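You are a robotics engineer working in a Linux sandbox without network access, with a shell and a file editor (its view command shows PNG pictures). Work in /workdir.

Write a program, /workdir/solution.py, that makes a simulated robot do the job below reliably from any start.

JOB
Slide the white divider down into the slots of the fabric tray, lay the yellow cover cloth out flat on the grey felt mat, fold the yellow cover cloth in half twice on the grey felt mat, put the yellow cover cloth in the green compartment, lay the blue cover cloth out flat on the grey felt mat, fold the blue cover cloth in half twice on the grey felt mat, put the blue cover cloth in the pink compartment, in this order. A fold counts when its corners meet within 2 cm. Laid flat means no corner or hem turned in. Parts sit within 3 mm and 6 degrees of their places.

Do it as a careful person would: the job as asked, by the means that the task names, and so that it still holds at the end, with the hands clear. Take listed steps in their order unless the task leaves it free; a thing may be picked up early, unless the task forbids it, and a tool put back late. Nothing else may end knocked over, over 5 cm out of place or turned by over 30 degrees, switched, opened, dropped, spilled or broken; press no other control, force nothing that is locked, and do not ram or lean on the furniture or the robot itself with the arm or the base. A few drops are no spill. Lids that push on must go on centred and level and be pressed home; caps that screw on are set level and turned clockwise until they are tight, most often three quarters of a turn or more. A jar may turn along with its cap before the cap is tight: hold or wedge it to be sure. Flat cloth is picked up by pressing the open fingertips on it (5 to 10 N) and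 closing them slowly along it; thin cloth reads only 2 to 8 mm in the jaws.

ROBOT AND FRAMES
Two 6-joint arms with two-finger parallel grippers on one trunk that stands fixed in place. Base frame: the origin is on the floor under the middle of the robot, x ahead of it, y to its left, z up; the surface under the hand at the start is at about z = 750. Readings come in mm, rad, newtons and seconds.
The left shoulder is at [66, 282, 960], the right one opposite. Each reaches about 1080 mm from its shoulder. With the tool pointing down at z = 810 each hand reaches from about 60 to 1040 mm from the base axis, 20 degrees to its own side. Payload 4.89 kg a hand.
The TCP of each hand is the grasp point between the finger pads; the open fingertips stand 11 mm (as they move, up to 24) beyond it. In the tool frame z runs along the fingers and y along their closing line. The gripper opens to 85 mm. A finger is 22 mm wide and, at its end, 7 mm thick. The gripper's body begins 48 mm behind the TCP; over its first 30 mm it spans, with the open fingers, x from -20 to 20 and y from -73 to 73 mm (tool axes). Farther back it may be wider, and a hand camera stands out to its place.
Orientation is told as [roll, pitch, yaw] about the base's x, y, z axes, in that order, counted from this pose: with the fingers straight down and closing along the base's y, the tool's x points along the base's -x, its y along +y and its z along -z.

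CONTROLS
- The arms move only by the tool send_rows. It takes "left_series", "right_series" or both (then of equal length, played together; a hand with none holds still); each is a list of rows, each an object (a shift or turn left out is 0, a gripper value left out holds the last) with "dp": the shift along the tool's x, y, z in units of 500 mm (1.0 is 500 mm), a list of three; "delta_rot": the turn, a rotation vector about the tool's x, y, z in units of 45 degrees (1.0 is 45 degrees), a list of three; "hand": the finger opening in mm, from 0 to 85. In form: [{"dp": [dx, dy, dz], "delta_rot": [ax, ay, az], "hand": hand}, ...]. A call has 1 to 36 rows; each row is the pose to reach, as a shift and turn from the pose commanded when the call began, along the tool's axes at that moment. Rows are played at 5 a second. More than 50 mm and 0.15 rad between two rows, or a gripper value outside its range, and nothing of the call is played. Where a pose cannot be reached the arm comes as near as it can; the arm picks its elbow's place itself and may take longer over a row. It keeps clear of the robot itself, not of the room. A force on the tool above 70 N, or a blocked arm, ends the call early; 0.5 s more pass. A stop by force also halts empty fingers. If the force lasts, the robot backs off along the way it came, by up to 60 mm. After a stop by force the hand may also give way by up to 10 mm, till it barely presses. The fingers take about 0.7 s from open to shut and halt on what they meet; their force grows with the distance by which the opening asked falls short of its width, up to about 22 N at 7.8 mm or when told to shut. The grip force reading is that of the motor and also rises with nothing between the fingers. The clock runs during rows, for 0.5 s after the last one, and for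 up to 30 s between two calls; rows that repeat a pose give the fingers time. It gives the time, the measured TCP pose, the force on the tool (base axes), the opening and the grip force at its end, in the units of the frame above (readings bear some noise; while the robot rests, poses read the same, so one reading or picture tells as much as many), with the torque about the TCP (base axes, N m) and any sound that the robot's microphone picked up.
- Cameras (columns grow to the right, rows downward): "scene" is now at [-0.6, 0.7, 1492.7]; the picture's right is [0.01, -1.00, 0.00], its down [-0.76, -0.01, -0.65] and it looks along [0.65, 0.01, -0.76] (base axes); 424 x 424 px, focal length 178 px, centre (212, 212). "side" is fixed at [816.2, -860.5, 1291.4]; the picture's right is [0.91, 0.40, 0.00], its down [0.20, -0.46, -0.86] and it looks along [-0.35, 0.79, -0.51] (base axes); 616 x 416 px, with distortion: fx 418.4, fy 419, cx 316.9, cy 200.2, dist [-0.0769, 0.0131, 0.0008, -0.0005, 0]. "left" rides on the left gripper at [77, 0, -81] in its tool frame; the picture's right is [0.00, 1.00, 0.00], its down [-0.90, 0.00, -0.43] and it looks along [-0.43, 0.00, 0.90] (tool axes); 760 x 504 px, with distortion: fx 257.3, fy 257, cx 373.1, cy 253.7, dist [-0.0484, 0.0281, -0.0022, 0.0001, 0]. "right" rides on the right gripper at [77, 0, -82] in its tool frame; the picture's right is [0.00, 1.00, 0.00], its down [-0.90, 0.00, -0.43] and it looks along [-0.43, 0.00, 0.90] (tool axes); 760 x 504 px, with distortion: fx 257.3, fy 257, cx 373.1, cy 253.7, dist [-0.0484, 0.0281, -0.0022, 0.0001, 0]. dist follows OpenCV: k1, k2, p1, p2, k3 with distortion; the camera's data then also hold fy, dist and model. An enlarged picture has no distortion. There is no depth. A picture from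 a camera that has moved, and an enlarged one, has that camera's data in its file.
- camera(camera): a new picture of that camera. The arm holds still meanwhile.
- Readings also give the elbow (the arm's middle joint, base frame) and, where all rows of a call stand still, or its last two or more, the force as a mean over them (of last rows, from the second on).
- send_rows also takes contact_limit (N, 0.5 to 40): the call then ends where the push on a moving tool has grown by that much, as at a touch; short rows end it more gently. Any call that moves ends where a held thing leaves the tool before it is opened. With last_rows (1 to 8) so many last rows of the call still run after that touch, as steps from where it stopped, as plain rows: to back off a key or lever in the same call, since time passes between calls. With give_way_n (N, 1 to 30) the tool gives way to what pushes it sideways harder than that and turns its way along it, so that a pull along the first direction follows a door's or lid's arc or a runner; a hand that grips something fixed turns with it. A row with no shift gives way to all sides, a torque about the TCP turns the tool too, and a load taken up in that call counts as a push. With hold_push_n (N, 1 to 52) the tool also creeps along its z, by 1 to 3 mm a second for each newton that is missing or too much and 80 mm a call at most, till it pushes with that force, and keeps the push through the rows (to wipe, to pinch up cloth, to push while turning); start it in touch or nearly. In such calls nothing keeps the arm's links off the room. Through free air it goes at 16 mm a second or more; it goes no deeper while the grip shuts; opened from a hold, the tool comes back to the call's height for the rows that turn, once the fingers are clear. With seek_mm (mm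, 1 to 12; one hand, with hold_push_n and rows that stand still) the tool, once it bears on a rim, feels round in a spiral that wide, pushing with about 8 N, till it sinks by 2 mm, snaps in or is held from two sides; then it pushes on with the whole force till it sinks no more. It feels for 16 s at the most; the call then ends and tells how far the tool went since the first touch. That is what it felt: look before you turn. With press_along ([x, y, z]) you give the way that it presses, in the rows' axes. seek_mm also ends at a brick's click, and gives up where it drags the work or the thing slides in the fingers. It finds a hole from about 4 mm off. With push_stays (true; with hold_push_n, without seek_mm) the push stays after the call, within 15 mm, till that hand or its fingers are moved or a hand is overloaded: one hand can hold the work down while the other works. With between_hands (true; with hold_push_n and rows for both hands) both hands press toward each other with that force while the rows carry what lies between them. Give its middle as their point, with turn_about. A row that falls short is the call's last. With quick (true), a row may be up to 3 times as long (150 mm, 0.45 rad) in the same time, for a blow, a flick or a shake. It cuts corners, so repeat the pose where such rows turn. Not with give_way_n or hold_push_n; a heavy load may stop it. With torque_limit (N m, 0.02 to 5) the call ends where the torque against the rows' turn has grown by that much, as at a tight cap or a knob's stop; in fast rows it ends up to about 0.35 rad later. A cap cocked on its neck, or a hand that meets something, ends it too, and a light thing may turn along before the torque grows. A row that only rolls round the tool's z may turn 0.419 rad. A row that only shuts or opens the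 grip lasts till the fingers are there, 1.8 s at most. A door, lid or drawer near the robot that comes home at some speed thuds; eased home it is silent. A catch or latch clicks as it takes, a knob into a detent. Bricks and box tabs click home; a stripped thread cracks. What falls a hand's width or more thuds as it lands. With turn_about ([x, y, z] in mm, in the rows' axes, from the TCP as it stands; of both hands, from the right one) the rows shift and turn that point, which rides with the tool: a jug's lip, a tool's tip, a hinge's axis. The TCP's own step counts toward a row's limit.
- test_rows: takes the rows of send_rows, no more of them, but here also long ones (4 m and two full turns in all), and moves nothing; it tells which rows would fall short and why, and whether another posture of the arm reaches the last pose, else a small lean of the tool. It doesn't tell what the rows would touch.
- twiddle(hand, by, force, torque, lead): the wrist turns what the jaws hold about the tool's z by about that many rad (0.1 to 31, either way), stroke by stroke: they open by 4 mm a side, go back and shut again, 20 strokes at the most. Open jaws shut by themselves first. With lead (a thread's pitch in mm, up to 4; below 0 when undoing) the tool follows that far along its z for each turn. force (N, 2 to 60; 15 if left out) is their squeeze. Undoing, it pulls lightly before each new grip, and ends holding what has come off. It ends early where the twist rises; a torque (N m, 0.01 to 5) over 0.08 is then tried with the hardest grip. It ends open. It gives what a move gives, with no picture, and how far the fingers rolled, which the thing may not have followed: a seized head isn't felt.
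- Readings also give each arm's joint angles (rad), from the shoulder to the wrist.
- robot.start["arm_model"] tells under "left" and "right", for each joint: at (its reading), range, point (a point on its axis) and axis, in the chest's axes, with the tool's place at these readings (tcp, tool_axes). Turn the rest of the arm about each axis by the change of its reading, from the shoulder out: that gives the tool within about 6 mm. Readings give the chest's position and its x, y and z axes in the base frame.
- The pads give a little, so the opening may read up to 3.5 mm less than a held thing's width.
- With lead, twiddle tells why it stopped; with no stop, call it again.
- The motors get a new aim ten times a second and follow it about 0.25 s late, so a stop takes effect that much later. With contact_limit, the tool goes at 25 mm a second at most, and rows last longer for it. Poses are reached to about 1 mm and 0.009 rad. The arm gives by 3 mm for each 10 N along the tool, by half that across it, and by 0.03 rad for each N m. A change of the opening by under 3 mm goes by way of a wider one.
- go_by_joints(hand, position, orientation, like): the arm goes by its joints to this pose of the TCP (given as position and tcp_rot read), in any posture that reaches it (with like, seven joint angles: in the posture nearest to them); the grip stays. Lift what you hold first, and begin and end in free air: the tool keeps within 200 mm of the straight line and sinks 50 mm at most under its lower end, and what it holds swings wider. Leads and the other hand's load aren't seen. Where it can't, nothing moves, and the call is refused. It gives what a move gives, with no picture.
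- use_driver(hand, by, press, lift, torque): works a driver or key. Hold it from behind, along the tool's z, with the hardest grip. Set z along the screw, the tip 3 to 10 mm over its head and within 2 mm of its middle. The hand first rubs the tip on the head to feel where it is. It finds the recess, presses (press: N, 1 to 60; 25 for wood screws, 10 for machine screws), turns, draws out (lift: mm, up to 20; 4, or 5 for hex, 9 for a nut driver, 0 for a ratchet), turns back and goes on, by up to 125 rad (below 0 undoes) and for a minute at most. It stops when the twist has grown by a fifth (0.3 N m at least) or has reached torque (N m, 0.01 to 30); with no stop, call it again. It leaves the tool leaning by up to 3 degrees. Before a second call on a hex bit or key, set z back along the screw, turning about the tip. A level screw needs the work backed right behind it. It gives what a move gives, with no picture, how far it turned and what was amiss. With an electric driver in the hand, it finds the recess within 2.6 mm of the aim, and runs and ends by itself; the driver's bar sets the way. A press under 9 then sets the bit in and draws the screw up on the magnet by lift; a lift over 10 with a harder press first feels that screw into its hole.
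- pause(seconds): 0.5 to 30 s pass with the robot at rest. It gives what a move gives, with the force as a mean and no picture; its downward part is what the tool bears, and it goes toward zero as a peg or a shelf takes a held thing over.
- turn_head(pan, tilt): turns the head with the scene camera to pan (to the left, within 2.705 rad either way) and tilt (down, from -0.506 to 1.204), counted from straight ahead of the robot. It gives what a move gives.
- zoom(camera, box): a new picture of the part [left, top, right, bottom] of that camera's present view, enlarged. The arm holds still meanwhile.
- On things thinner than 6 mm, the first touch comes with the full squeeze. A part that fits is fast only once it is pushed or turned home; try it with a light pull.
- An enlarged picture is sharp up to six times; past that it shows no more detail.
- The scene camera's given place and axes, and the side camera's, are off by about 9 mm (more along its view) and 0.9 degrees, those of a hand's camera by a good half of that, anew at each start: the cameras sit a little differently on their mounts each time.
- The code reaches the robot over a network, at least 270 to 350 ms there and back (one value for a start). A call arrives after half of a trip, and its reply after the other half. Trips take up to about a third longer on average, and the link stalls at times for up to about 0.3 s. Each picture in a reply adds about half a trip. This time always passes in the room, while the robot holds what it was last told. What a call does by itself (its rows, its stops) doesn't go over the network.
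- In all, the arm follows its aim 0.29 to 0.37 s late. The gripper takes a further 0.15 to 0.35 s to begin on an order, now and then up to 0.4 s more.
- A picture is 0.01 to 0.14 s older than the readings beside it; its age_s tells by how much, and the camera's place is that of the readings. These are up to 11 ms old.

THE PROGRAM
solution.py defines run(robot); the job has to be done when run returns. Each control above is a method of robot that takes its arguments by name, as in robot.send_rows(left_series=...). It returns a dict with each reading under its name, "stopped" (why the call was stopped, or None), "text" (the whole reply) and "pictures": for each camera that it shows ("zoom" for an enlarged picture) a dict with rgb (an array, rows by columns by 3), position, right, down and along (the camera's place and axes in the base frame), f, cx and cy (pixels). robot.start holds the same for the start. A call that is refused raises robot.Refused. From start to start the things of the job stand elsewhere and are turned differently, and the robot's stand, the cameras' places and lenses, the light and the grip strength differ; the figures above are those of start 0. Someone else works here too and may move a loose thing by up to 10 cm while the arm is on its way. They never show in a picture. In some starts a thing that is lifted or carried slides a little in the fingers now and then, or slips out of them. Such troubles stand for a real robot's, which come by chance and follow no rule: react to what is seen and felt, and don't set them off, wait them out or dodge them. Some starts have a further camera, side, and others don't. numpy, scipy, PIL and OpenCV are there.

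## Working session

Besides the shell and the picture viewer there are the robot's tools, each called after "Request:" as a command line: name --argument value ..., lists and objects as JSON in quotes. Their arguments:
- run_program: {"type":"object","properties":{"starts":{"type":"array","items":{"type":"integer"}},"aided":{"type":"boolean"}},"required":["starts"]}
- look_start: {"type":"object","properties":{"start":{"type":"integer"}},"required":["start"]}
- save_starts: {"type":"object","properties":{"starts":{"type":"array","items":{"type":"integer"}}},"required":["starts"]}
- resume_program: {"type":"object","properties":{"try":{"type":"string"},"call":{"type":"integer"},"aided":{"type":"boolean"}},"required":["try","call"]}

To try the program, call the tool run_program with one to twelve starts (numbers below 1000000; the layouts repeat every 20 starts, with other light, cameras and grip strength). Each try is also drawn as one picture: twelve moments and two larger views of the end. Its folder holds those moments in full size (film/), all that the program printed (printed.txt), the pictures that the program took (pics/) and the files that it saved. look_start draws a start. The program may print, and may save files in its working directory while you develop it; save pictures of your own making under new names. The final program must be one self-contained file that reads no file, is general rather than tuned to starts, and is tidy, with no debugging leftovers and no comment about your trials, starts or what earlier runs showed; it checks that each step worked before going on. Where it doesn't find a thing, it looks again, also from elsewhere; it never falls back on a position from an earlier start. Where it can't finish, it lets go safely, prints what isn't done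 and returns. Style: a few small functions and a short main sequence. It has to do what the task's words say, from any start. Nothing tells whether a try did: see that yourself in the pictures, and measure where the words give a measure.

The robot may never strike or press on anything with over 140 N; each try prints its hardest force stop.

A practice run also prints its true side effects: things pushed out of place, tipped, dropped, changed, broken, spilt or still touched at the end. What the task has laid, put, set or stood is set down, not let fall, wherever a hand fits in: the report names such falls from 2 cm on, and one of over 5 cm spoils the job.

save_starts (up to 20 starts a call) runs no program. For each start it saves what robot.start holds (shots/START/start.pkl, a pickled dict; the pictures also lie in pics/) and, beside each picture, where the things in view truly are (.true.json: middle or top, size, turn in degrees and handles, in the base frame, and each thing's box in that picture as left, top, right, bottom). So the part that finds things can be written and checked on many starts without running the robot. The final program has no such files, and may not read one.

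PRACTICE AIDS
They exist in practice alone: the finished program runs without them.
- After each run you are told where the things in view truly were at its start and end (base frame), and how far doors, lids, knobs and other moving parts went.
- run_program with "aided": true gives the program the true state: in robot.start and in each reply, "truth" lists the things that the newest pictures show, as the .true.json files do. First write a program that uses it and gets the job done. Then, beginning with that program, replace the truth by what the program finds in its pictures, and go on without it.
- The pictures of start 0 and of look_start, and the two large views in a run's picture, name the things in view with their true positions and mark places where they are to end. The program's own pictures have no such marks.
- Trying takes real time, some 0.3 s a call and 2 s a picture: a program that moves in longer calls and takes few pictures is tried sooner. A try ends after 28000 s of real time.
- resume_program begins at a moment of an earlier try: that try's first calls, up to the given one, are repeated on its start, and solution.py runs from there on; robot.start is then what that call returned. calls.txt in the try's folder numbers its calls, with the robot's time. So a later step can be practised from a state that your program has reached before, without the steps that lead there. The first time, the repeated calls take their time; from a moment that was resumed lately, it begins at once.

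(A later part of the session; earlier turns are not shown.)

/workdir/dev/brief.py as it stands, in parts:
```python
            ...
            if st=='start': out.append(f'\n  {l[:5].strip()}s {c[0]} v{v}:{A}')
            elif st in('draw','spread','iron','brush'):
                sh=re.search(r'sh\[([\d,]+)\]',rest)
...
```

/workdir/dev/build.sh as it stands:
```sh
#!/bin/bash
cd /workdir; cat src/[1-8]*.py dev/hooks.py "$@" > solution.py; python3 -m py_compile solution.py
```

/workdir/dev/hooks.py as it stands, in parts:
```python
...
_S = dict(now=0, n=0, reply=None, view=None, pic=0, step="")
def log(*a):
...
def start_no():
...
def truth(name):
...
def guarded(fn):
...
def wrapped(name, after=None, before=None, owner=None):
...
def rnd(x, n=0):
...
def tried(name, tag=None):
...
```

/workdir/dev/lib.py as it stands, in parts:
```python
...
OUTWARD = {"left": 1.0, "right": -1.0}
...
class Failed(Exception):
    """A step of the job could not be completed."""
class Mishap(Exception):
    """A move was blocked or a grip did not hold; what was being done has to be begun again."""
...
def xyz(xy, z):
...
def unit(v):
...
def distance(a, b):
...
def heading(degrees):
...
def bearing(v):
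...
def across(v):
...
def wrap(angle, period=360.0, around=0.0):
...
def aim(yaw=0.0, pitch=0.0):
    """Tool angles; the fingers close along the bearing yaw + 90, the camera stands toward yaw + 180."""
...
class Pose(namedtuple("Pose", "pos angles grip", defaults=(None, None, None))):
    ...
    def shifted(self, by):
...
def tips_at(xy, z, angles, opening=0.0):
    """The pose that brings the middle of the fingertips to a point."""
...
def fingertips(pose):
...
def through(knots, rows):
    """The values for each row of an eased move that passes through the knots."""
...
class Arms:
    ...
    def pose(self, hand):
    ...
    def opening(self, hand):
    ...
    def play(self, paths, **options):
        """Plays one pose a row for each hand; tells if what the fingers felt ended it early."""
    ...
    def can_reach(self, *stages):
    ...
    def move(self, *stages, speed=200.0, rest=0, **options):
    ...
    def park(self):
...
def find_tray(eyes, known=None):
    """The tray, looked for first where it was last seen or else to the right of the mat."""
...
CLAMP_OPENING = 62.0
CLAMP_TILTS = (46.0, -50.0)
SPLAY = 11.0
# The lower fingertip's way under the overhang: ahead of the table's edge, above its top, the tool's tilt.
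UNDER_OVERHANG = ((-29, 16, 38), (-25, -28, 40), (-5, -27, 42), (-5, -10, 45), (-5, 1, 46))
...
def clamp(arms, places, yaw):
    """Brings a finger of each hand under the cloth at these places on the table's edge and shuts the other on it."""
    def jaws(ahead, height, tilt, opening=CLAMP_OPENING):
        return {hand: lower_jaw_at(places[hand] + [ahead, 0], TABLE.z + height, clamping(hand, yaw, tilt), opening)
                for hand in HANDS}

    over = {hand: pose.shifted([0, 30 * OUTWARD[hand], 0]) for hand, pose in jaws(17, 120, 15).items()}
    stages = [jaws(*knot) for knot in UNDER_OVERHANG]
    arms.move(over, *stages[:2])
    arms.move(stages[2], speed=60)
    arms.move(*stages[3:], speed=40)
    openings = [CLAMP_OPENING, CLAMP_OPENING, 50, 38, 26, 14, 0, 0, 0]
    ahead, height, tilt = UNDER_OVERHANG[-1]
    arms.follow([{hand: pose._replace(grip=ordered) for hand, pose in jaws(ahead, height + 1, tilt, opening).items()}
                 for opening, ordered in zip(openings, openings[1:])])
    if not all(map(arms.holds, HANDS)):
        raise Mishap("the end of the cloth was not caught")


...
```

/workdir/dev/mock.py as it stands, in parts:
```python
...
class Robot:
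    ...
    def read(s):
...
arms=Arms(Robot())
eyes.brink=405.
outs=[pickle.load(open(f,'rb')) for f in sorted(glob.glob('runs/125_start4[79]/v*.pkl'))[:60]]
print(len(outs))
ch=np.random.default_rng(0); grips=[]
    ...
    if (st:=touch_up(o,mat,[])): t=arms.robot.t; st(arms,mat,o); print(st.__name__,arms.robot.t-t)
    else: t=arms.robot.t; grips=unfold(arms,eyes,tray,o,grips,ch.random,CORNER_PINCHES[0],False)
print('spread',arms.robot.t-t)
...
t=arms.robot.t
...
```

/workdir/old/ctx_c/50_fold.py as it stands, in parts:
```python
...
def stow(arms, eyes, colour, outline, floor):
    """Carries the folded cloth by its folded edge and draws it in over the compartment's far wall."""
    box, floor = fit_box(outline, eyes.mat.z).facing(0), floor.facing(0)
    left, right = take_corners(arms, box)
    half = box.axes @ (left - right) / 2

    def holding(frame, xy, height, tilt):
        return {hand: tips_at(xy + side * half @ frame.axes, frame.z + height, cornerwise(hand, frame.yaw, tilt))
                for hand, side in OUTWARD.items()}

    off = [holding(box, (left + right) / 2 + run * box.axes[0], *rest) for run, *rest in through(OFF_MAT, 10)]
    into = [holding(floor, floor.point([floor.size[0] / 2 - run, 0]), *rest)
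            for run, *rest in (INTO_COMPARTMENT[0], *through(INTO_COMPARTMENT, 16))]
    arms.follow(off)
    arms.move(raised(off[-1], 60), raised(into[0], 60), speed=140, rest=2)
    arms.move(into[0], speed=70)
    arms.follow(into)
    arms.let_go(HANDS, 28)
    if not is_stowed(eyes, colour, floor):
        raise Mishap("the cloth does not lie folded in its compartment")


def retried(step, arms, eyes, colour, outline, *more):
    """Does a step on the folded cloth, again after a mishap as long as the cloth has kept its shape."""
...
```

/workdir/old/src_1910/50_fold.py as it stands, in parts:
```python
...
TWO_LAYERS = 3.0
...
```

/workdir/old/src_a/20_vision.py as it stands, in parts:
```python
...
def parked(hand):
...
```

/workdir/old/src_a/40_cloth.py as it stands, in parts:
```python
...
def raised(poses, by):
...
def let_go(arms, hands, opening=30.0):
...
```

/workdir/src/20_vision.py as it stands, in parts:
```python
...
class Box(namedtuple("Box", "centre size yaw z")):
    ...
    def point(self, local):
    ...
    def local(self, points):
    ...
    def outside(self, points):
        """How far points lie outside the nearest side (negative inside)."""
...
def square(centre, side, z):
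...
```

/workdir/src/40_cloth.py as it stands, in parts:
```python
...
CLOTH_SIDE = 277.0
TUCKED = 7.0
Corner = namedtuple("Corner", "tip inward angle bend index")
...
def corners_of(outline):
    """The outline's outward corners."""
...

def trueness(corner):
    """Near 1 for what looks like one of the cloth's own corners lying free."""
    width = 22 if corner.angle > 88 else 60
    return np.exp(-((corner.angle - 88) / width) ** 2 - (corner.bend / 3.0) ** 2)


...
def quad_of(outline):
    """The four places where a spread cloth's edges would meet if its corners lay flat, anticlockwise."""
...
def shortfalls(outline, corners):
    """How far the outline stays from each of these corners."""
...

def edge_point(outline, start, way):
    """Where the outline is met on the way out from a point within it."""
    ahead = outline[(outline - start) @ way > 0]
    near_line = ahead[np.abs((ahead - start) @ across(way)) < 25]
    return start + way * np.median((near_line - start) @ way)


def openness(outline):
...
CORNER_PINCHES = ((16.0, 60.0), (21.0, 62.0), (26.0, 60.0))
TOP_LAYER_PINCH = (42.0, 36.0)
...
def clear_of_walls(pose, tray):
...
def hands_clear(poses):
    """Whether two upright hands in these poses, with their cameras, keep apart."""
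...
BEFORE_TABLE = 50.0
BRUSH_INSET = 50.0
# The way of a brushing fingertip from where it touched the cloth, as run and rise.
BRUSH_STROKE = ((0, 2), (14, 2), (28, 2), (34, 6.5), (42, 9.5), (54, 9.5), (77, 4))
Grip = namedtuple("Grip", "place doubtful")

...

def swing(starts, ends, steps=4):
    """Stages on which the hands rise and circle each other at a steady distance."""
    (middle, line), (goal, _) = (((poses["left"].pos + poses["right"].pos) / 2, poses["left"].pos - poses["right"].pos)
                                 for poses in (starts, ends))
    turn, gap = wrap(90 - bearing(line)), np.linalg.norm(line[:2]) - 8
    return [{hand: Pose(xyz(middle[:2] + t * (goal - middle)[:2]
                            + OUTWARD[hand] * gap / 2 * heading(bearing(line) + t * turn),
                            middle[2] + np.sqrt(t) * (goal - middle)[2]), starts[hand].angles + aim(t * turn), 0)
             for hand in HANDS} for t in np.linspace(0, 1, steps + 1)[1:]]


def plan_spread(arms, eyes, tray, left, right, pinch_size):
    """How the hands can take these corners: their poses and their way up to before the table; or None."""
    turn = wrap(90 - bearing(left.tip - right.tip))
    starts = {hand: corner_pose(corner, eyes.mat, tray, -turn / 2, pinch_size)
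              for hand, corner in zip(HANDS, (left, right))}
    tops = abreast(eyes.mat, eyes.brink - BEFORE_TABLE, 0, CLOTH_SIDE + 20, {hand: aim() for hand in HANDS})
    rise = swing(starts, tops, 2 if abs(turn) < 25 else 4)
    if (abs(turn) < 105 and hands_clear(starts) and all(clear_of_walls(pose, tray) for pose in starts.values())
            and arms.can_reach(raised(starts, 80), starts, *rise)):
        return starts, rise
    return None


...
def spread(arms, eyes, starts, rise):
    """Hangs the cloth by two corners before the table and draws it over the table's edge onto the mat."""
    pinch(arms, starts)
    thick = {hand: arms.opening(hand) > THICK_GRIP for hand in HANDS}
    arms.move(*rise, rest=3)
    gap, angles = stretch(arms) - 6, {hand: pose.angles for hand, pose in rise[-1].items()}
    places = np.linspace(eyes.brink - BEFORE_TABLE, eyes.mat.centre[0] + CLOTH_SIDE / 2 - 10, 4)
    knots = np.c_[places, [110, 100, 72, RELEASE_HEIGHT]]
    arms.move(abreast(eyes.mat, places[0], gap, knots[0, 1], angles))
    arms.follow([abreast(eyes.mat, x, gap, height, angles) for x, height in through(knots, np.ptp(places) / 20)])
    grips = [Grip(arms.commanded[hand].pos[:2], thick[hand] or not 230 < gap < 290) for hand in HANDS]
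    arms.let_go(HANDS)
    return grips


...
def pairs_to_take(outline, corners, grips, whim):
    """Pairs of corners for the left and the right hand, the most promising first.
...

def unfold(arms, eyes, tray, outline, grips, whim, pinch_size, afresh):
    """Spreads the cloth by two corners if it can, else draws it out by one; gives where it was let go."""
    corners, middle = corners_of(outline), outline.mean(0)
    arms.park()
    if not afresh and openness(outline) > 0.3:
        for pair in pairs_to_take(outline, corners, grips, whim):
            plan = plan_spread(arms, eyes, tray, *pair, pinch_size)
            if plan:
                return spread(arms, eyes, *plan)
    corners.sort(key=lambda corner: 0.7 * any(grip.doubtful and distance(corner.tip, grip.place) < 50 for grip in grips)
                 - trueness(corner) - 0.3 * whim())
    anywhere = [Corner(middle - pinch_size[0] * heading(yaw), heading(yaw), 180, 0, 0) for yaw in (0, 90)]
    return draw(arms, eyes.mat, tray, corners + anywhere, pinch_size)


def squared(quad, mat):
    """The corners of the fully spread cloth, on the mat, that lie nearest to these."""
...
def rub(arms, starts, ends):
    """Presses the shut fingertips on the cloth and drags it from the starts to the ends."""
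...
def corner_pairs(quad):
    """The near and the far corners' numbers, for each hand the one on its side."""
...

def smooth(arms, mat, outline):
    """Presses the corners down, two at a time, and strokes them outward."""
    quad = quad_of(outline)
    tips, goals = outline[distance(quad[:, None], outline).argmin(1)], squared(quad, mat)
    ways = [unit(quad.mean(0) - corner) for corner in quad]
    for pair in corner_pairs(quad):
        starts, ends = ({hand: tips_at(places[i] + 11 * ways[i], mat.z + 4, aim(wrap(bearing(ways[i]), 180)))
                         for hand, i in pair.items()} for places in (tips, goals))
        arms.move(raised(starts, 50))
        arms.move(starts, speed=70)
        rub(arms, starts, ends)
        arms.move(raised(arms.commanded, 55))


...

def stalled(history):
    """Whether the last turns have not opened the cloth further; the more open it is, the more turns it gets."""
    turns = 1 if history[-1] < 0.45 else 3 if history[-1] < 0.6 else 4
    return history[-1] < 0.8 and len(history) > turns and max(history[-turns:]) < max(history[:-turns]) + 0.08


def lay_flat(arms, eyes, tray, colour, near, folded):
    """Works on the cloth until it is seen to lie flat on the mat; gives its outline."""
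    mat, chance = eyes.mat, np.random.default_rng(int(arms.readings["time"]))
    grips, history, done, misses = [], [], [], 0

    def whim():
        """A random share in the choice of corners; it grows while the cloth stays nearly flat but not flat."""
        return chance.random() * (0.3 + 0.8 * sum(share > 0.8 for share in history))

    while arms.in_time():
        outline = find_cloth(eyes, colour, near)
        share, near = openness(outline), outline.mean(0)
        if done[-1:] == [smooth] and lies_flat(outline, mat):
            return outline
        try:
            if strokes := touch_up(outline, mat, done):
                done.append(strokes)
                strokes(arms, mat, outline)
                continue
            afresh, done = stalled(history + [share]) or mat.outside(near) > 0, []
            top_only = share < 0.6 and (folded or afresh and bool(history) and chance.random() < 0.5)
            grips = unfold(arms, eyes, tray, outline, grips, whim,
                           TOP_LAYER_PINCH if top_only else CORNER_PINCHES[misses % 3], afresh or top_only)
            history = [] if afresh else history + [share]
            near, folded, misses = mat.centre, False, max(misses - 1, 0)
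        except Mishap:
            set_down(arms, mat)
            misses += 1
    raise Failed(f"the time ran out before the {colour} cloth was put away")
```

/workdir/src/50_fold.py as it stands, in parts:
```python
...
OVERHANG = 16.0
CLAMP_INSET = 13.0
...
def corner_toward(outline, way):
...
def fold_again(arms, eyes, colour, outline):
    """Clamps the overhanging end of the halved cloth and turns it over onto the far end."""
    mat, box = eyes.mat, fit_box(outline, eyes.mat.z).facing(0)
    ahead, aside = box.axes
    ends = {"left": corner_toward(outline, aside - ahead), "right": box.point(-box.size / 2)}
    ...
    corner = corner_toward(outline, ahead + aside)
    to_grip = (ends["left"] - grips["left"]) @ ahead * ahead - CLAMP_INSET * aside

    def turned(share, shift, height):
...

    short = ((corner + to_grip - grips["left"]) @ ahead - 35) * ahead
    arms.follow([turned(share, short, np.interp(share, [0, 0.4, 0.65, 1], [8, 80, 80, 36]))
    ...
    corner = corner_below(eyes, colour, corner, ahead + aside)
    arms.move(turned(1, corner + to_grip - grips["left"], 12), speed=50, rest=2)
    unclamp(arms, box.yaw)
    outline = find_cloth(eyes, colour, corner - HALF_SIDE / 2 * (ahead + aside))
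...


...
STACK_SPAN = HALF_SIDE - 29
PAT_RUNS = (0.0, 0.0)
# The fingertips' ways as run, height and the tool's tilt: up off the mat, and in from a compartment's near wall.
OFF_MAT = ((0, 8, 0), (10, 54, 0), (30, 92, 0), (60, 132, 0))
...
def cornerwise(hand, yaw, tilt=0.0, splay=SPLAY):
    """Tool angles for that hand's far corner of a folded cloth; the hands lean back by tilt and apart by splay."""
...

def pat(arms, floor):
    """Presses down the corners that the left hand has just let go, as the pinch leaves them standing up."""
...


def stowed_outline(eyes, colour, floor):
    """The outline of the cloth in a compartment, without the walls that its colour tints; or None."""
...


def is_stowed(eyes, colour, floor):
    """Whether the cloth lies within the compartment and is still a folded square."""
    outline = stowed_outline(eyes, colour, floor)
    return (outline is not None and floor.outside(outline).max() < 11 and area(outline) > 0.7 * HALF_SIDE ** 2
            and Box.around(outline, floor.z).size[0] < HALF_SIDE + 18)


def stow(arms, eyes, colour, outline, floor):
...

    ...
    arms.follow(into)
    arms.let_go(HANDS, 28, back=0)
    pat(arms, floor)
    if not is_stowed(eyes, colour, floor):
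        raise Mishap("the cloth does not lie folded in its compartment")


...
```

```bash
cd /workdir && python3 dev/brief.py 126 | cut -c1-900; sed -n 1,140p src/20_vision.py
```

```text
start33 
  52s b v1:32 d47 d57 d53 s70 s83 b92/9 s80 s88 b92/11 s81 s79
start36 
  54s y v1:26 d42 s59 s70 s88 b74 s98/2 !spread miss! s89/4 s82 !spread miss! s80 s82 b81
start38 
  54s y v1:26 d45 s68 s87 b92/3 s83 b92/6 s98/4 i100/2 FLAT fold1(v10 [283,142][2,2,0,1] G[9,12]) fold2(v11 [151,149][3,4,2,7] S25 flat25) stow(v12 [144,134][3,2,2,6] S109 flat109)
start39 
  56s b v1:33 d53 s63 s86 b84 !spread lost! s42 d42 s73 s75 s77 !spread miss! s74
start42 
  54s y v1:26 d39 s61 s70 s87 b92/3 s98/6 i98/8 b99/3 s93/4 i100/2 FLAT fold1(v12 [285,141][1,3,1,0] G[5,6]) fold2(v13 [145,143][2,2,1,2] S15 flat8)
start45 
  58s b v1:33 d49 s64 s75 s99/4 i100/3 FLAT fold1(v7 [280,142][2,3,1,1] G[4,5]) fold2(v8 [145,144][3,3,1,4] S12 flat9) stow(v9 [142,138][1,0,1,5] S19 flat19)
start47 
  55s b v1:33 d37 d31 d36 d39 d31 d40 d42 d38 d41 d31 d38
start48 
  54s y v1:26 d38 s39 d47 s68 s94/6 i99/3 FLAT fold1(v8 [282,143][3,2,2,1] G[7,19]) fold2(v9 [146,144][2,3,2,4] S13 flat13) stow(v10 [149,130][3,2,4,4] S14 flat13)
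start49 
  54s b v1:32 d47 s61 s67 s58 s82 b86 s81 s86 b96/5 s99/11 b100/5
start50 
  54s y v1:26 d39 s56 s69 s90/12 b97/3 i99/2 FLAT 
  333s y v8:96 i97/1 FLAT 
  402s y v10:87 b94/2 s85 b90/5
start51 
  55s b v1:32 d44 s29 !draw lost! d33 d33 s79 !spread lost! s45 s52 s55 s57 s55
start52 
  53s y v1:26 d53 s66 s87 i89/5 s92/6 i98/3 i100/3 FLAT fold1(v9 [282,141][2,5,3,2] G[11,13]) fold2(v10 [144,142][3,2,0,3] S14 flat9) stow(v11 [141,139][1,1,1,1] S17 flat11)


Colour = namedtuple("Colour", "hue spread palest deepest")


class Plan:
    """A picture resampled onto the level plane z, in hue (degrees), saturation and brightness."""

    def __init__(self, view, box, step=1.0):
        self.box, self.step = box, step
        rows, columns = (np.arange(-side / 2, side / 2 + step / 2, step) for side in box.size)
        self.grid = box.point(np.stack(np.meshgrid(rows, columns, indexing="ij"), -1))
        self.rgb = view.colours(np.dstack([self.grid, np.full(self.grid.shape[:2], box.z)]))
        self.hue, self.sat, self.val = cv2.split(cv2.cvtColor(self.rgb / 255, cv2.COLOR_RGB2HSV))

    def mask(self, colour):
        palest = colour.palest * np.interp(self.val, [0.85, 0.95], [1, 0.6])
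        return ((np.abs(wrap(self.hue - colour.hue)) < colour.spread) & (self.val > 0.06)
                & (self.sat > palest) & (self.sat < colour.deepest))

    def outlines(self, mask, closing=0.0, opening=0.0, nested=False):
        """The outlines of a mask's patches in the base frame, anticlockwise, the largest first."""
        mask = mask.astype(np.uint8)
        for operation, size in ((cv2.MORPH_CLOSE, closing), (cv2.MORPH_OPEN, opening)):
            cells = int(size / self.step) | 1
            mask = cv2.morphologyEx(mask, operation, cv2.getStructuringElement(cv2.MORPH_ELLIPSE, (cells, cells)))
        contours, _ = cv2.findContours(mask, cv2.RETR_LIST if nested else cv2.RETR_EXTERNAL, cv2.CHAIN_APPROX_NONE)
        found = [self.grid[contour[:, 0, 1], contour[:, 0, 0]] for contour in contours if len(contour) > 20]
        return sorted((o if area(o) > 0 else o[::-1] for o in found), key=area, reverse=True)


class Box(namedtuple("Box", "centre size yaw z")):
    """A level rectangle; its first side lies along the bearing yaw."""

    @classmethod
    def around(cls, points, z):
        centre, size, yaw = cv2.minAreaRect(np.asarray(points, np.float32))
        if size[0] < size[1]:
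            size, yaw = size[::-1], yaw + 90
        return cls(np.array(centre), np.array(size), wrap(yaw, 180), z)

    @property
    def axes(self):
        return np.array([heading(self.yaw), heading(self.yaw + 90)])

    @property
    def corners(self):
        return self.point(np.array([[1, 1], [-1, 1], [-1, -1], [1, -1]]) * self.size / 2)

    def point(self, local):
        return self.centre + np.asarray(local, float) @ self.axes

    def local(self, points):
        return (np.asarray(points, float) - self.centre) @ self.axes.T

    def outside(self, points):
        """How far points lie outside the nearest side (negative inside)."""
        return np.max(np.abs(self.local(points)) - np.asarray(self.size) / 2, axis=-1)

    def sized(self, *size):
        return self._replace(size=np.array(size, float))

    def facing(self, yaw):
        """The same rectangle, with that side first which lies nearest to the bearing."""
        quarters = round((yaw - self.yaw) / 90)
        return self._replace(yaw=self.yaw + 90 * quarters, size=np.roll(self.size, quarters))


def square(centre, side, z):
    return Box(np.asarray(centre, float), np.array([side, side], float), 0.0, z)


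TABLE = Box(np.array([650.0, 0.0]), np.array([800.0, 1400.0]), 0.0, 750.0)
MAT_SIZE = np.array([380.0, 380.0])


def area(outline):
    x, y = np.transpose(outline)
    return (x @ np.roll(y, -1) - y @ np.roll(x, -1)) / 2


def best_box(plan, masks, size, closing=0.0, tolerance=0.15, opening=6.0):
    """The rectangle round the patch that is most like one of that size, or None."""
    best, least = None, tolerance
    for mask in masks:
        for outline in plan.outlines(mask, closing, opening)[:6]:
            box = Box.around(outline, plan.box.z)
            misfit = max(np.abs(box.size / size - 1).max(), 0.5 * abs(area(outline) / np.prod(size) - 1))
            if misfit < least:
                best, least = outline, misfit
    return None if best is None else fit_box(best, plan.box.z)


def fit_box(outline, z):
    """The rectangle along which most of the outline runs."""
    def misfit(p):
        return Box(p[:2], p[2:4], p[4], z).outside(outline[::3])
    box = Box.around(outline, z)
    p = least_squares(misfit, np.r_[box.centre, box.size, box.yaw], loss="cauchy", f_scale=2.0).x
    return Box(p[:2], p[2:4], p[4], z)


def steps_along(view, starts, outward, z, reach, shade):
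    """Where shade(colours) rises most steeply on lines through starts; also by how much."""
    offsets = np.arange(-reach, reach + 0.1, 0.25)
    lines = starts[:, None] + offsets[:, None] * outward
    colours = view.colours(np.dstack([lines, np.full(lines.shape[:2], z)]))
    slope = gaussian_filter1d(shade(colours), 4.0, axis=1, order=1, mode="nearest")
    peak = np.maximum(slope - 0.6 * slope.max(1, keepdims=True), 0)
    peak *= np.abs(offsets - offsets[slope.argmax(1)][:, None]) < 3
    seen = (colours.sum(2).min(1) > 0) & (peak.sum(1) > 0)
    found = starts + (peak @ offsets / np.maximum(peak.sum(1), 1e-9))[:, None] * outward
    return found[seen], slope.max(1)[seen]


# ---------------------------------------------------------------- the mat and the cameras' mounts

def find_mat(view):
    plan = Plan(view, TABLE, step=4.0)
    smooth = cv2.GaussianBlur(plan.val, (0, 0), 1.0)
    masks = ((smooth < level) & (smooth > 0.4 * level) & (plan.sat < 0.3) for level in np.arange(0.2, 0.8, 0.02))
    mat = best_box(plan, masks, MAT_SIZE, opening=70)
    return mat and mat.facing(0)


def first_change(rgb):
    smooth = gaussian_filter1d(rgb, 4.0, axis=1)
    change = np.abs(smooth / (smooth[:, :16].mean(1, keepdims=True) + 1) - 1).max(2)
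    return np.maximum.accumulate(np.clip(change, 0.12, 0.4), axis=1)


def brightening(rgb):
    return rgb.min(2) / (rgb.min(2)[:, :8].mean(1, keepdims=True) + 1)


def mat_edge_pixels(view, mat, reach, shade):
    pixels = []
    for side in range(4):
        outward = heading(mat.yaw + 90 * side)
        starts = mat.centre + outward * mat.size[side % 2] / 2 + np.outer(np.linspace(-170, 170, 35), across(outward))
```

```bash
cd /workdir && mkdir -p old/ctx_e && cp src/*.py old/ctx_e/ && python3 - <<'EOF'
import re
p='src/40_cloth.py'; s=open(p).read()
def rep(a,b):
    global s
    assert s.count(a)==1,(s.count(a),a)
    s=s.replace(a,b)

rep('''BRUSH_INSET = 50.0
# The way of a brushing fingertip from where it touched the cloth, as run and rise.
BRUSH_STROKE = ((0, 2), (14, 2), (28, 2), (34, 6.5), (42, 9.5), (54, 9.5), (77, 4))
''','''TWIST = 50.0
''')
rep('''def trueness(corner):''','''def rim_of(outline):
    """Places all along the outline, to be taken for want of corners."""
    courses = np.roll(outline, -20, 0) - np.roll(outline, 20, 0)
    return [Corner(outline[i], across(unit(courses[i])), 180, 0, i) for i in range(0, len(outline), 40)]


def trueness(corner):''')
rep('''def edge_point(outline, start, way):''','''def nearest_points(outline, corners):
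    return outline[distance(corners[:, None], outline).argmin(1)]


def edge_point(outline, start, way):''')
rep('''def swing(starts, ends, steps=4):
    """Stages on which the hands rise and circle each other at a steady distance."""''','''def swing(starts, ends, twists, steps):
    """Stages on which the hands rise and circle each other at a steady distance, each with its own twist."""''')
rep('''                            middle[2] + np.sqrt(t) * (goal - middle)[2]), starts[hand].angles + aim(t * turn), 0)
''','''                            middle[2] + np.sqrt(t) * (goal - middle)[2]),
                        starts[hand].angles + aim(t * (turn + twists[hand])), 0)
''')
rep('''    rise = swing(starts, tops, 2 if abs(turn) < 25 else 4)
    if (abs(turn) < 105 and hands_clear(starts) and all(clear_of_walls(pose, tray) for pose in starts.values())
            and arms.can_reach(raised(starts, 80), starts, *rise)):
        return starts, rise
    return None
''','''    if abs(turn) > 105 or not hands_clear(starts) or not all(clear_of_walls(pose, tray) for pose in starts.values()):
        return None
    for most in (TWIST, 0):
        twists = {hand: np.clip(wrap(-90 * OUTWARD[hand] - inward), -most, most) * (heading(inward)[0] > 0)
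                  for hand, corner in zip(HANDS, (left, right)) for inward in [bearing(corner.inward) + turn]}
        rise = swing(starts, tops, twists, 2 if abs(turn) < 25 else 4)
        if all(map(hands_clear, rise)) and arms.can_reach(raised(starts, 80), starts, *rise):
            return starts, rise
    return None
''')
rep("eyes.mat.centre[0] + CLOTH_SIDE / 2 - 10, 4)","eyes.mat.centre[0] + CLOTH_SIDE / 2 - 30, 4)")
rep('''def unfold(arms, eyes, tray, outline, grips, whim, pinch_size, afresh):
    """Spreads the cloth by two corners if it can, else draws it out by one; gives where it was let go."""
    corners, middle = corners_of(outline), outline.mean(0)
    arms.park()
    if not afresh and openness(outline) > 0.3:
        for pair in pairs_to_take(outline, corners, grips, whim):
''','''def unfold(arms, eyes, tray, outline, holds, grips, whim, pinch_size):
    """Spreads the cloth by two of the holds if it can, else draws it out by a corner; gives where it was let go."""
    corners, middle = corners_of(outline), outline.mean(0)
    arms.park()
    for choice in holds:
        for pair in pairs_to_take(outline, choice, grips, whim):
''')
a=s.index('def smooth(arms, mat, outline):'); b=s.index('def stalled(history):')
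s=s[:a]+'''def drag_corners(arms, mat, outline, pair, goals):
    """Presses a fingertip on each corner of the pair and drags it to its goal."""
    quad = quad_of(outline)
    tips, ways = nearest_points(outline, quad), [unit(quad.mean(0) - corner) for corner in quad]
    starts, ends = ({hand: tips_at(places[i] + 11 * ways[i], mat.z + 4, aim(wrap(bearing(ways[i]), 180)))
                     for hand, i in pair.items()} for places in (tips, goals))
    arms.move(raised(starts, 50))
    arms.move(starts, speed=70)
    rub(arms, starts, ends)
    arms.move(raised(arms.commanded, 55))


def smooth(arms, mat, outline):
    """Presses the corners down, two at a time, and strokes them outward."""
    quad = quad_of(outline)
    for pair in corner_pairs(quad):
        drag_corners(arms, mat, outline, pair, squared(quad, mat))


def pull_back(arms, mat, outline):
    """Drags the cloth by its near corners until it lies wholly on the mat."""
    near, _ = corner_pairs(quad_of(outline))
    goals = {i: mat.point([-CLOTH_SIDE / 2 - 15, OUTWARD[hand] * CLOTH_SIDE / 2]) for hand, i in near.items()}
    drag_corners(arms, mat, outline, near, goals)


def turned_in(outline):
    """Where the far hem or else corners may lie turned in: for each hand a place, its way outward and the width."""
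    quad = quad_of(outline)
    near, far = corner_pairs(quad)
    lacking = [CLOTH_SIDE - distance(quad[near[hand]], quad[far[hand]]) for hand in HANDS]
    if min(lacking) > 18:
        left, right = quad[far["left"]], quad[far["right"]]
        way = across(unit(right - left))
        return [{hand: (edge_point(outline, left + share * (right - left) - 60 * way, way), way,
                        min(np.interp(share, [0, 1], lacking), 60)) for hand, share in zip(HANDS, (0.18, 0.82))}]
    tips, missing = nearest_points(outline, quad), shortfalls(outline, quad)
    return [{hand: (tips[i], unit(quad[i] - quad.mean(0)), max(missing[i], 20)) for hand, i in pair.items()}
            for pair in (near, far) if missing[list(pair.values())].max() > TUCKED]


def skim(width):
    """The way of a fingertip that turns out a hem of that width, as run and rise from where it touched the cloth."""
    return through([(0, 3), (width / 2, 3), (width + 2, 3), (width + 8, 6.5), (width + 16, 9.5),
                    (2 * width + 14, 9.5), (2 * width + 37, 4)], 13)


def brush(arms, mat, outline):
    """Skims outward over the cloth's rim with the shut fingertips, which turns out what lies turned in on top."""
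    for places in turned_in(outline):
        starts = {hand: tips_at(xy - (width + 24) * way, mat.z + 4, aim(wrap(bearing(way), 90, -55 * OUTWARD[hand])))
                  for hand, (xy, way, width) in places.items()}
        arms.move(raised(starts, 50))
        arms.move(starts, speed=70)
        rub(arms, starts, starts)
        arms.play({hand: [arms.commanded[hand].shifted(xyz(run * way, rise)) for run, rise in skim(width)]
                   for hand, (_, way, width) in places.items()})
        arms.move(raised(arms.commanded, 50))


def touch_up(outline, mat, done):
    """The strokes that may yet flatten the cloth after those done, or None; they do not open what is tucked under."""
    share, astray = openness(outline), mat.outside(outline).max()
    if share < 0.78:
        return None
    quad = quad_of(outline)
    missing, near, ironed = shortfalls(outline, quad), np.argsort(quad[:, 0])[:2], done.count(smooth)
    near_edge_out = missing[near].max() < 13 and distance(*quad[near]) > CLOTH_SIDE - 18
    if astray > -8 and near_edge_out and mat.outside(quad[near]).max() < 0 and done.count(pull_back) < 3:
        if share > 0.86 or brush not in done:
            return pull_back
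    if astray > 8:
        return None
    if brush not in done[-2:] and ironed < 3 and missing.max() < 30 and turned_in(outline):
        if share > 0.82 or near_edge_out:
            return brush
    if ironed == 0:
        return smooth if share > 0.86 and missing[near].max() < 13 else None
    return smooth if share > 0.95 and ironed < 4 and missing.max() < (13 if ironed < 2 else 9) else None


'''+s[b:]
rep('''    grips, history, done, misses = [], [], [], 0
''','''    grips, history, done, misses, draws = [], [], [], 0, 0
''')
rep('''            grips = unfold(arms, eyes, tray, outline, grips, whim,
                           TOP_LAYER_PINCH if top_only else CORNER_PINCHES[misses % 3], afresh or top_only)
            history = [] if afresh else history + [share]
''','''            holds = [corners_of(outline)] * (share > 0.3) + [corners_of(outline) + rim_of(outline)] * (draws > 1)
            grips = unfold(arms, eyes, tray, outline, [] if afresh or top_only else holds, grips, whim,
                           TOP_LAYER_PINCH if top_only else CORNER_PINCHES[misses % 3])
            history, draws = [] if afresh else history + [share], draws + 1 if len(grips) == 1 else 0
''')
open(p,'w').write(s)

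p='src/50_fold.py'; s=open(p).read()
rep('''    to_grip = (ends["left"] - grips["left"]) @ ahead * ahead - CLAMP_INSET * aside
''','')
rep('''((corner + to_grip - grips["left"]) @ ahead - 35) * ahead''','''((corner - grips["left"]) @ ahead - OVERHANG - 35) * ahead''')
rep('''    arms.move(turned(1, corner + to_grip - grips["left"], 12), speed=50, rest=2)
''','''    free_end = np.clip(CLOTH_SIDE - 3 - (corner - grips["left"]) @ ahead, 14, 26)
    arms.move(turned(1, corner - free_end * ahead - (CLAMP_INSET - 4) * aside - grips["left"], 12), speed=50, rest=2)
''')
rep('PAT_RUNS = (0.0, 0.0)\n','')
a=s.index('def pat(arms, floor):'); b=s.index('def stowed_outline')
s=s[:a]+'''def pat(arms, outline, floor):
    """Presses down the stowed cloth's own corners, as the pinch leaves them standing up."""
    way, room = heading(floor.yaw + 45), floor.size / 2 - 20
    place = floor.point(np.clip(floor.local(corner_toward(outline, way) - 16 * way), -room, room))
    down = {"left": tips_at(place, floor.z + 12, cornerwise("left", floor.yaw, 17))}
    over = {"left": down["left"].shifted(xyz(-20 * way, 60))}
    with suppress(Mishap):
        arms.move({"right": parked("right")}, raised(over, 50), over)
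        arms.move(raised(down, 20), down, speed=60)
        rub(arms, down, down)
    arms.let_go(["left"], 0)


'''+s[b:]
rep('''def is_stowed(eyes, colour, floor):
    """Whether the cloth lies within the compartment and is still a folded square."""
    outline = stowed_outline(eyes, colour, floor)
''','''def is_stowed(outline, floor):
    """Whether the cloth lies within the compartment and is still a folded square."""
''')
rep('''    arms.let_go(HANDS, 28, back=0)
    pat(arms, floor)
    if not is_stowed(eyes, colour, floor):
        raise Mishap("the cloth does not lie folded in its compartment")
''','''    arms.let_go(HANDS, 28)
    outline = stowed_outline(eyes, colour, floor)
    if not is_stowed(outline, floor):
        raise Mishap("the cloth does not lie folded in its compartment")
    pat(arms, outline, floor)
''')
open(p,'w').write(s)
EOF
grep -h "CLAMP" runs/12[3-6]_start*/log.txt; grep -n "let_go" old/ctx_d/50_fold.py old/ctx_c/50_fold.py; sed -n 140,260p src/20_vision.py; grep -h PROBE runs/126_start{38,42,45,48,52}/log.txt | grep -v "^$" | cut -c1-200
```

```text
  515 #192 CLAMP w 1.3 1.8 yaw 0.2
  381 #142 CLAMP w 2.4 2.8 yaw -0.0
  540 #195 CLAMP w 1.5 2.4 yaw 0.4
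  474 #182 CLAMP w 2.7 2.4 yaw -0.4
  416 #154 CLAMP w 2.5 2.3 yaw -0.2
  400 #147 CLAMP w 2.8 2.5 yaw 0.3
  434 #171 CLAMP w 2.3 2.4 yaw 0.3
  438 #156 CLAMP w 2.3 2.5 yaw -0.1
  498 #177 CLAMP w 2.7 3.0 yaw 0.7
  340 #118 CLAMP w 2.9 2.8 yaw 0.6
  372 #133 CLAMP w 2.4 2.9 yaw 0.4
  374 #135 CLAMP w 2.8 2.7 yaw 0.3
old/ctx_d/50_fold.py:60:    arms.let_go(HANDS, 22)
old/ctx_d/50_fold.py:214:    arms.let_go(HANDS, 28, back=0)
old/ctx_c/50_fold.py:59:    arms.let_go(HANDS, 22)
old/ctx_c/50_fold.py:213:    arms.let_go(HANDS, 28)
        starts = mat.centre + outward * mat.size[side % 2] / 2 + np.outer(np.linspace(-170, 170, 35), across(outward))
        points, rise = steps_along(view, starts, outward, mat.z, reach, shade)
        pixels += list(view.pixels(np.c_[points, np.full(len(points), mat.z)])[rise > 0.012])
    return np.reshape(pixels, (-1, 2))


def fit_mount(pictures, mat):
    """The camera's mount and the mat's place that make the mat's edges agree in all pictures."""
    def unpack(p):
        return p[:6], Box(p[6:8], MAT_SIZE, p[8], p[9])

    def misfit(p, edges):
        mount, box = unpack(p)
        gaps = [box.outside(View(picture, mount).on_plane(pixels, box.z))
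                for picture, pixels in zip(pictures, edges) if len(pixels)]
        priors = np.r_[mount[:3] / 30, mount[3:] / 0.06, (box.z - TABLE.z) / 30]
        return np.concatenate(gaps + [np.repeat(priors, 12) / 3])

    p = np.r_[np.zeros(6), mat.centre, mat.yaw, mat.z]
    for reach, shade, scale in ((45, first_change, 8.0), (16, first_change, 3.0),
                                (10, brightening, 1.0), (4, brightening, 0.4)):
        mount, mat = unpack(p)
        edges = [mat_edge_pixels(View(picture, mount), mat, reach, shade) for picture in pictures]
        p = least_squares(misfit, p, args=(edges,), loss="cauchy", f_scale=scale, x_scale="jac").x
    return unpack(p)


def grey_gains(view, mat):
    """The factors on red, green and blue that make the felt look grey."""
    grey = np.median(Plan(view, mat.sized(300, 300), step=4.0).rgb.reshape(-1, 3), axis=0)
    return grey.mean() / grey


def find_brink(view, mat):
    """The x of the table's near edge, the first change in the picture on the way from the mat to the robot."""
    starts = mat.point(np.c_[np.full(21, -mat.size[0] / 2 - 66), np.linspace(-170, 170, 21)])
    points, _ = steps_along(view, starts, -mat.axes[0], TABLE.z, 60, first_change)
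    if len(points) < 5:
        raise Failed("the table's edge was not found")
    return np.median(points[:, 0])


class Eyes:
    """The hands' cameras, with their mounts and colour casts measured on the grey mat."""

    def __init__(self, arms):
        self.arms, self.robot = arms, arms.robot
        self.mounts = {hand: np.zeros(6) for hand in HANDS}
        self.gains = {hand: np.ones(3) for hand in HANDS}
        self.mat = (find_mat(View(self.robot.start["pictures"]["scene"]))
                    or self.search(find_mat, "grey mat", TABLE.centre))
        self.brink = np.mean([find_brink(self.calibrate(hand), self.mat) for hand in HANDS])

    def bring(self, hand, pose):
        """Takes a hand's camera to a pose, by way of the parking places if the straight way is barred."""
        for _ in range(2):
            try:
                self.arms.move({hand: pose, other(hand): parked(other(hand))}, rest=2)
                return
            except Mishap:
                self.arms.park()

    def calibrate(self, hand):
        """Measures that hand's camera and the mat from five sides; gives the last view, from above."""
        side, pictures = OUTWARD[hand], []
        for yaw, tilt, z in ((-80 * side, -20, 1040), (0, -25, 1020), (0, -10, 1100),
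                             (80 * side, 15, 1040), (90 * side, -16, 1160)):
            xy = self.mat.centre + heading(yaw) * (np.tan(np.radians(tilt)) * (z - TABLE.z) + 30)
            self.bring(hand, camera_over(xy, z, yaw, tilt, grip=0))
            pictures.append(self.robot.camera(camera=hand)["pictures"][hand])
        self.mounts[hand], self.mat = fit_mount(pictures, self.mat)
        view = View(pictures[-1], self.mounts[hand])
        self.gains[hand] = grey_gains(view, self.mat)
        return view

    def zoom(self, camera, box):
        picture = self.robot.zoom(camera=camera, box=box)["pictures"]["zoom"]
        return View(picture, self.mounts[camera], self.gains[camera])

    def wide(self, camera):
        return View(self.robot.camera(camera=camera)["pictures"][camera], self.mounts[camera], self.gains[camera])

    def look(self, xy, half=230.0):
        """An enlarged picture from straight above xy that shows that far to each side."""
        hand = hand_for(np.subtract(xy, [0, 40]))
        height = float(np.clip(1.95 * half, 220, 450))
        self.bring(hand, camera_over(xy, TABLE.z + height, 90 * OUTWARD[hand], -16, grip=85))
        return self.zoom(hand, [150, 15, 596, 305])

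    def sightings(self, finder, near):
        """What the finder makes of wide pictures of the table, from the nearest place first and then from others."""
        for y in 2 * sorted((-470, -300, 0, 300, 470), key=lambda y: abs(y - near[1])):
            xy = TABLE.centre + [0, y]
            hand = hand_for(xy)
            self.bring(hand, camera_over(xy, 1150, 90 * OUTWARD[hand], -10, grip=85))
            found = finder(self.wide(hand))
            if found is not None:
                yield found

    def search(self, finder, name, near):
        for found in self.sightings(finder, near):
            return found
        raise Failed(f"the {name} was not found")

    def measure(self, name, roughly, finely, half, near, known=None):
        """A thing's box as seen from straight above; it is searched for whenever it is not where expected."""
        for guess in itertools.chain([known] if known else [], self.sightings(roughly, near)):
            for wider in (0, 0, 30):
                found = finely(self.look(guess.centre, half + wider), guess.centre)
                if found and distance(found.centre, guess.centre) < 18:
                    return found
                guess = found or guess
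        raise Failed(f"the {name} was not found")
  438 #157 PROBE clamp [401,31,4] [[252,12,1],[244,19,15],[-17,1,16],[-20,4,20]] w 2.3 2.5 S273
  447 #161 PROBE landed [645,29,17] [[8,14,-12],[9,18,-10],[20,1,17],[21,4,17]] w 2.3 2.5 S34
  509 #184 PROBE corners [662,28,8] [[-13,-4,-3],[-11,-3,15],[-1,4,16],[-1,4,23]] w 2.9 3.2 S30
  529 #191 PROBE released [767,-260,99] [[-73,-78,-91],[-14,-51,-91],[-6,8,-91],[-9,7,-89]] w 28.4 28.0 S109
  498 #178 PROBE clamp [402,24,6] [[256,17,-1],[255,22,3],[-14,11,12],[-15,16,14]] w 2.7 3.0 S271
  507 #182 PROBE landed [647,29,14] [[12,12,-9],[15,15,-7],[15,16,12],[15,11,13]] w 2.7 2.4 S22
  340 #119 PROBE clamp [402,26,5] [[261,12,3],[259,16,6],[-11,11,9],[-11,14,11]] w 2.9 2.8 S272
  349 #123 PROBE landed [650,21,14] [[13,17,-9],[13,20,-8],[11,15,9],[12,11,11]] w 2.5 2.2 S21
  411 #147 PROBE corners [653,28,7] [[5,7,8],[6,8,9],[6,9,10],[7,8,15]] w 3.8 3.9 S7
  431 #154 PROBE released [588,-259,104] [[26,1,-91],[28,3,-90],[23,5,-89],[7,11,-81]] w 28.2 28.6 S24
  372 #134 PROBE clamp [402,31,5] [[252,17,0],[-16,1,14],[242,24,14],[-20,5,19]] w 2.4 2.9 S273
  381 #138 PROBE landed [641,36,16] [[14,11,-11],[15,15,-8],[17,1,15],[20,4,16]] w 2.4 2.4 S29
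  440 #161 PROBE corners [653,35,7] [[9,2,-2],[6,7,2],[7,9,6],[3,5,12]] w 2.7 4.1 S16
  459 #168 PROBE released [768,-259,99] [[9,5,-91],[8,9,-87],[9,11,-84],[8,10,-71]] w 28.1 27.3 S21
  374 #136 PROBE clamp [400,25,5] [[257,12,0],[254,17,9],[-13,8,12],[-14,14,14]] w 2.8 2.7 S271
  383 #140 PROBE landed [643,24,14] [[14,13,-9],[14,17,-7],[13,14,11],[14,9,13]] w 2.5 2.2 S22
  436 #163 PROBE corners [650,28,8] [[6,5,1],[3,5,2],[6,6,4],[7,11,26]] w 3.8 3.4 S26
  455 #170 PROBE released [766,-260,101] [[15,19,-93],[9,17,-91],[10,20,-85],[6,22,-68]] w 28.2 27.7 S27
```

```bash
cd /workdir && python3 - <<'EOF'
p='src/40_cloth.py'; s=open(p).read()
def rep(a,b):
    global s
    assert s.count(a)==1,(s.count(a),a)
    s=s.replace(a,b)
rep("[(0, 3), (width / 2, 3), (width + 2, 3),","[(0, 3.5), (width / 2, 3.5), (width + 2, 3.5),")
open(p,'w').write(s)
p='src/50_fold.py'; s=open(p).read()
rep('''    if not all(map(arms.holds, HANDS)):
        raise Mishap("the end of the cloth was not caught")''','''    if not all(map(arms.holds, HANDS)) or arms.opening("left") < TWO_LAYERS:
        raise Mishap("the end of the cloth was not caught")''')
rep('CLAMP_TILTS = (46.0, -50.0)\n','CLAMP_TILTS = (46.0, -50.0)\nTWO_LAYERS = 1.85\n')
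open(p,'w').write(s)
s=open('dev/mock.py').read()
rep("grips=unfold(arms,eyes,tray,o,grips,ch.random,CORNER_PINCHES[0],False)","grips=unfold(arms,eyes,tray,o,[corners_of(o),corners_of(o)+rim_of(o)],grips,ch.random,CORNER_PINCHES[0]); print('grips',len(grips),round(openness(o),2))")
rep("runs/125_start4[79]/v*.pkl","runs/12[56]_start[345][3679]/v*.pkl")
rep("[:60]","[:140]")
open('dev/mock.py','w').write(s)
EOF
cat > dev/b4.py <<'EOF'

LIMIT = 560
if start_no() % 2:
    CLOTHS = dict(reversed(CLOTHS.items()))
if start_no() % 3 == 0:
    TWIST = 0.0
fit_divider = lambda arms, eyes: find_tray(eyes)


def _probe(tag):
    def f(r, arms, *a, **k):
        arms.robot.camera(camera="scene"); t = truth(_S["colour"])
        tip = fingertips(arms.pose("left")._replace(grip=0))
        if t:
            tc = np.array(t["own_corners"]); tc = tc[np.argsort(tc[:, 2])]
            log("PROBE", tag, rnd(tip - [0, 0, 750]), rnd(tc - tip), "w", arms.opening("left"), arms.opening("right"), f"S{distance(tc[:, None], tc).max():.0f} flat{distance(tc[:, None, :2], tc[:, :2]).max():.0f}")
    return f


wrapped("clamp", _probe("clamp"))
wrapped("unclamp", before=lambda arms, *a: _probe("landed")(None, arms))
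wrapped("take_corners", _probe("corners"))
wrapped("pat", _probe("patted"))
tried("pull_back", "pull")
wrapped("plan_spread", lambda r, *a: r and log("TWISTS", [round(r[1][-1][h].angles[2]) for h in HANDS]))


def _enough(r, *a):
    if _S["now"] > 380:
        raise Failed("dev: one cloth is enough")


wrapped("put_away", _enough)
run = guarded(run)
EOF
sed -i "s/elif st in('draw','spread','iron','brush'):/elif st in('draw','spread','iron','brush','pull'):/" dev/brief.py
cat src/*.py > dev/lib.py; python3 dev/mock.py | tr '\n' ';' | cut -c1-3000; dev/build.sh dev/b4.py
```

```text
121;grips 2 0.33;grips 2 0.43;grips 2 0.35;grips 2 0.3;grips 2 0.3;grips 2 0.34;grips 2 0.35;grips 2 0.55;brush 13.099999999999966;pull_back 11.399999999999977;pull_back 11.0;brush 12.899999999999977;brush 12.899999999999977;brush 12.899999999999977;pull_back 10.800000000000011;pull_back 11.399999999999977;grips 2 0.26;grips 2 0.4;grips 2 0.55;grips 2 0.72;smooth 19.399999999999864;smooth 17.599999999999795;grips 2 0.5;grips 2 0.26;grips 1 0.23;grips 2 0.26;grips 2 0.44;grips 2 0.52;grips 2 0.79;smooth 18.0;smooth 17.600000000000364;grips 2 0.5;grips 2 0.27;grips 1 0.23;grips 2 0.33;grips 2 0.46;grips 2 0.66;brush 13.100000000000136;brush 13.100000000000136;brush 13.100000000000136;brush 13.100000000000136;brush 13.100000000000136;brush 13.100000000000136;brush 13.100000000000136;brush 13.100000000000136;brush 13.100000000000136;brush 13.100000000000136;brush 13.100000000000136;grips 2 0.32;grips 2 0.43;grips 2 0.73;grips 2 0.69;grips 2 0.73;smooth 19.200000000000045;smooth 18.799999999999955;grips 2 0.82;brush 12.700000000000045;brush 12.700000000000045;brush 12.700000000000045;brush 12.700000000000045;brush 12.700000000000045;brush 13.100000000000136;grips 2 0.32;grips 2 0.47;grips 2 0.57;grips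 2 0.53;grips 2 0.7;brush 13.100000000000364;grips 2 0.92;brush 13.100000000000364;brush 13.100000000000364;pull_back 16.300000000000182;brush 13.100000000000364;grips 2 0.79;grips 2 0.26;grips 2 0.42;grips 2 0.59;grips 2 0.7;brush 13.100000000000364;grips 2 0.74;pull_back 12.200000000000273;pull_back 12.200000000000273;brush 13.100000000000364;brush 13.300000000000182;pull_back 12.400000000000546;grips 2 0.81;grips 2 0.33;grips 2 0.53;grips 2 0.63;brush 13.100000000000364;pull_back 14.000000000000455;grips 2 0.42;grips 2 0.42;grips 2 0.73;grips 2 0.75;grips 2 0.77;grips 2 0.74;grips 2 0.33;grips 2 0.37;grips 2 0.31;grips 2 0.36;grips 2 0.39;grips 2 0.31;grips 2 0.4;grips 2 0.42;grips 2 0.38;grips 2 0.41;grips 2 0.31;grips 2 0.38;grips 2 0.32;grips 2 0.47;grips 2 0.61;grips 2 0.67;grips 2 0.58;brush 13.100000000000364;grips 2 0.86;brush 13.100000000000364;brush 13.100000000000364;pull_back 13.800000000000637;brush 12.900000000000091;pull_back 12.200000000000273;spread 12.200000000000273;24.799999999999727;50.90000000000009;104.70000000000027;ok;
```

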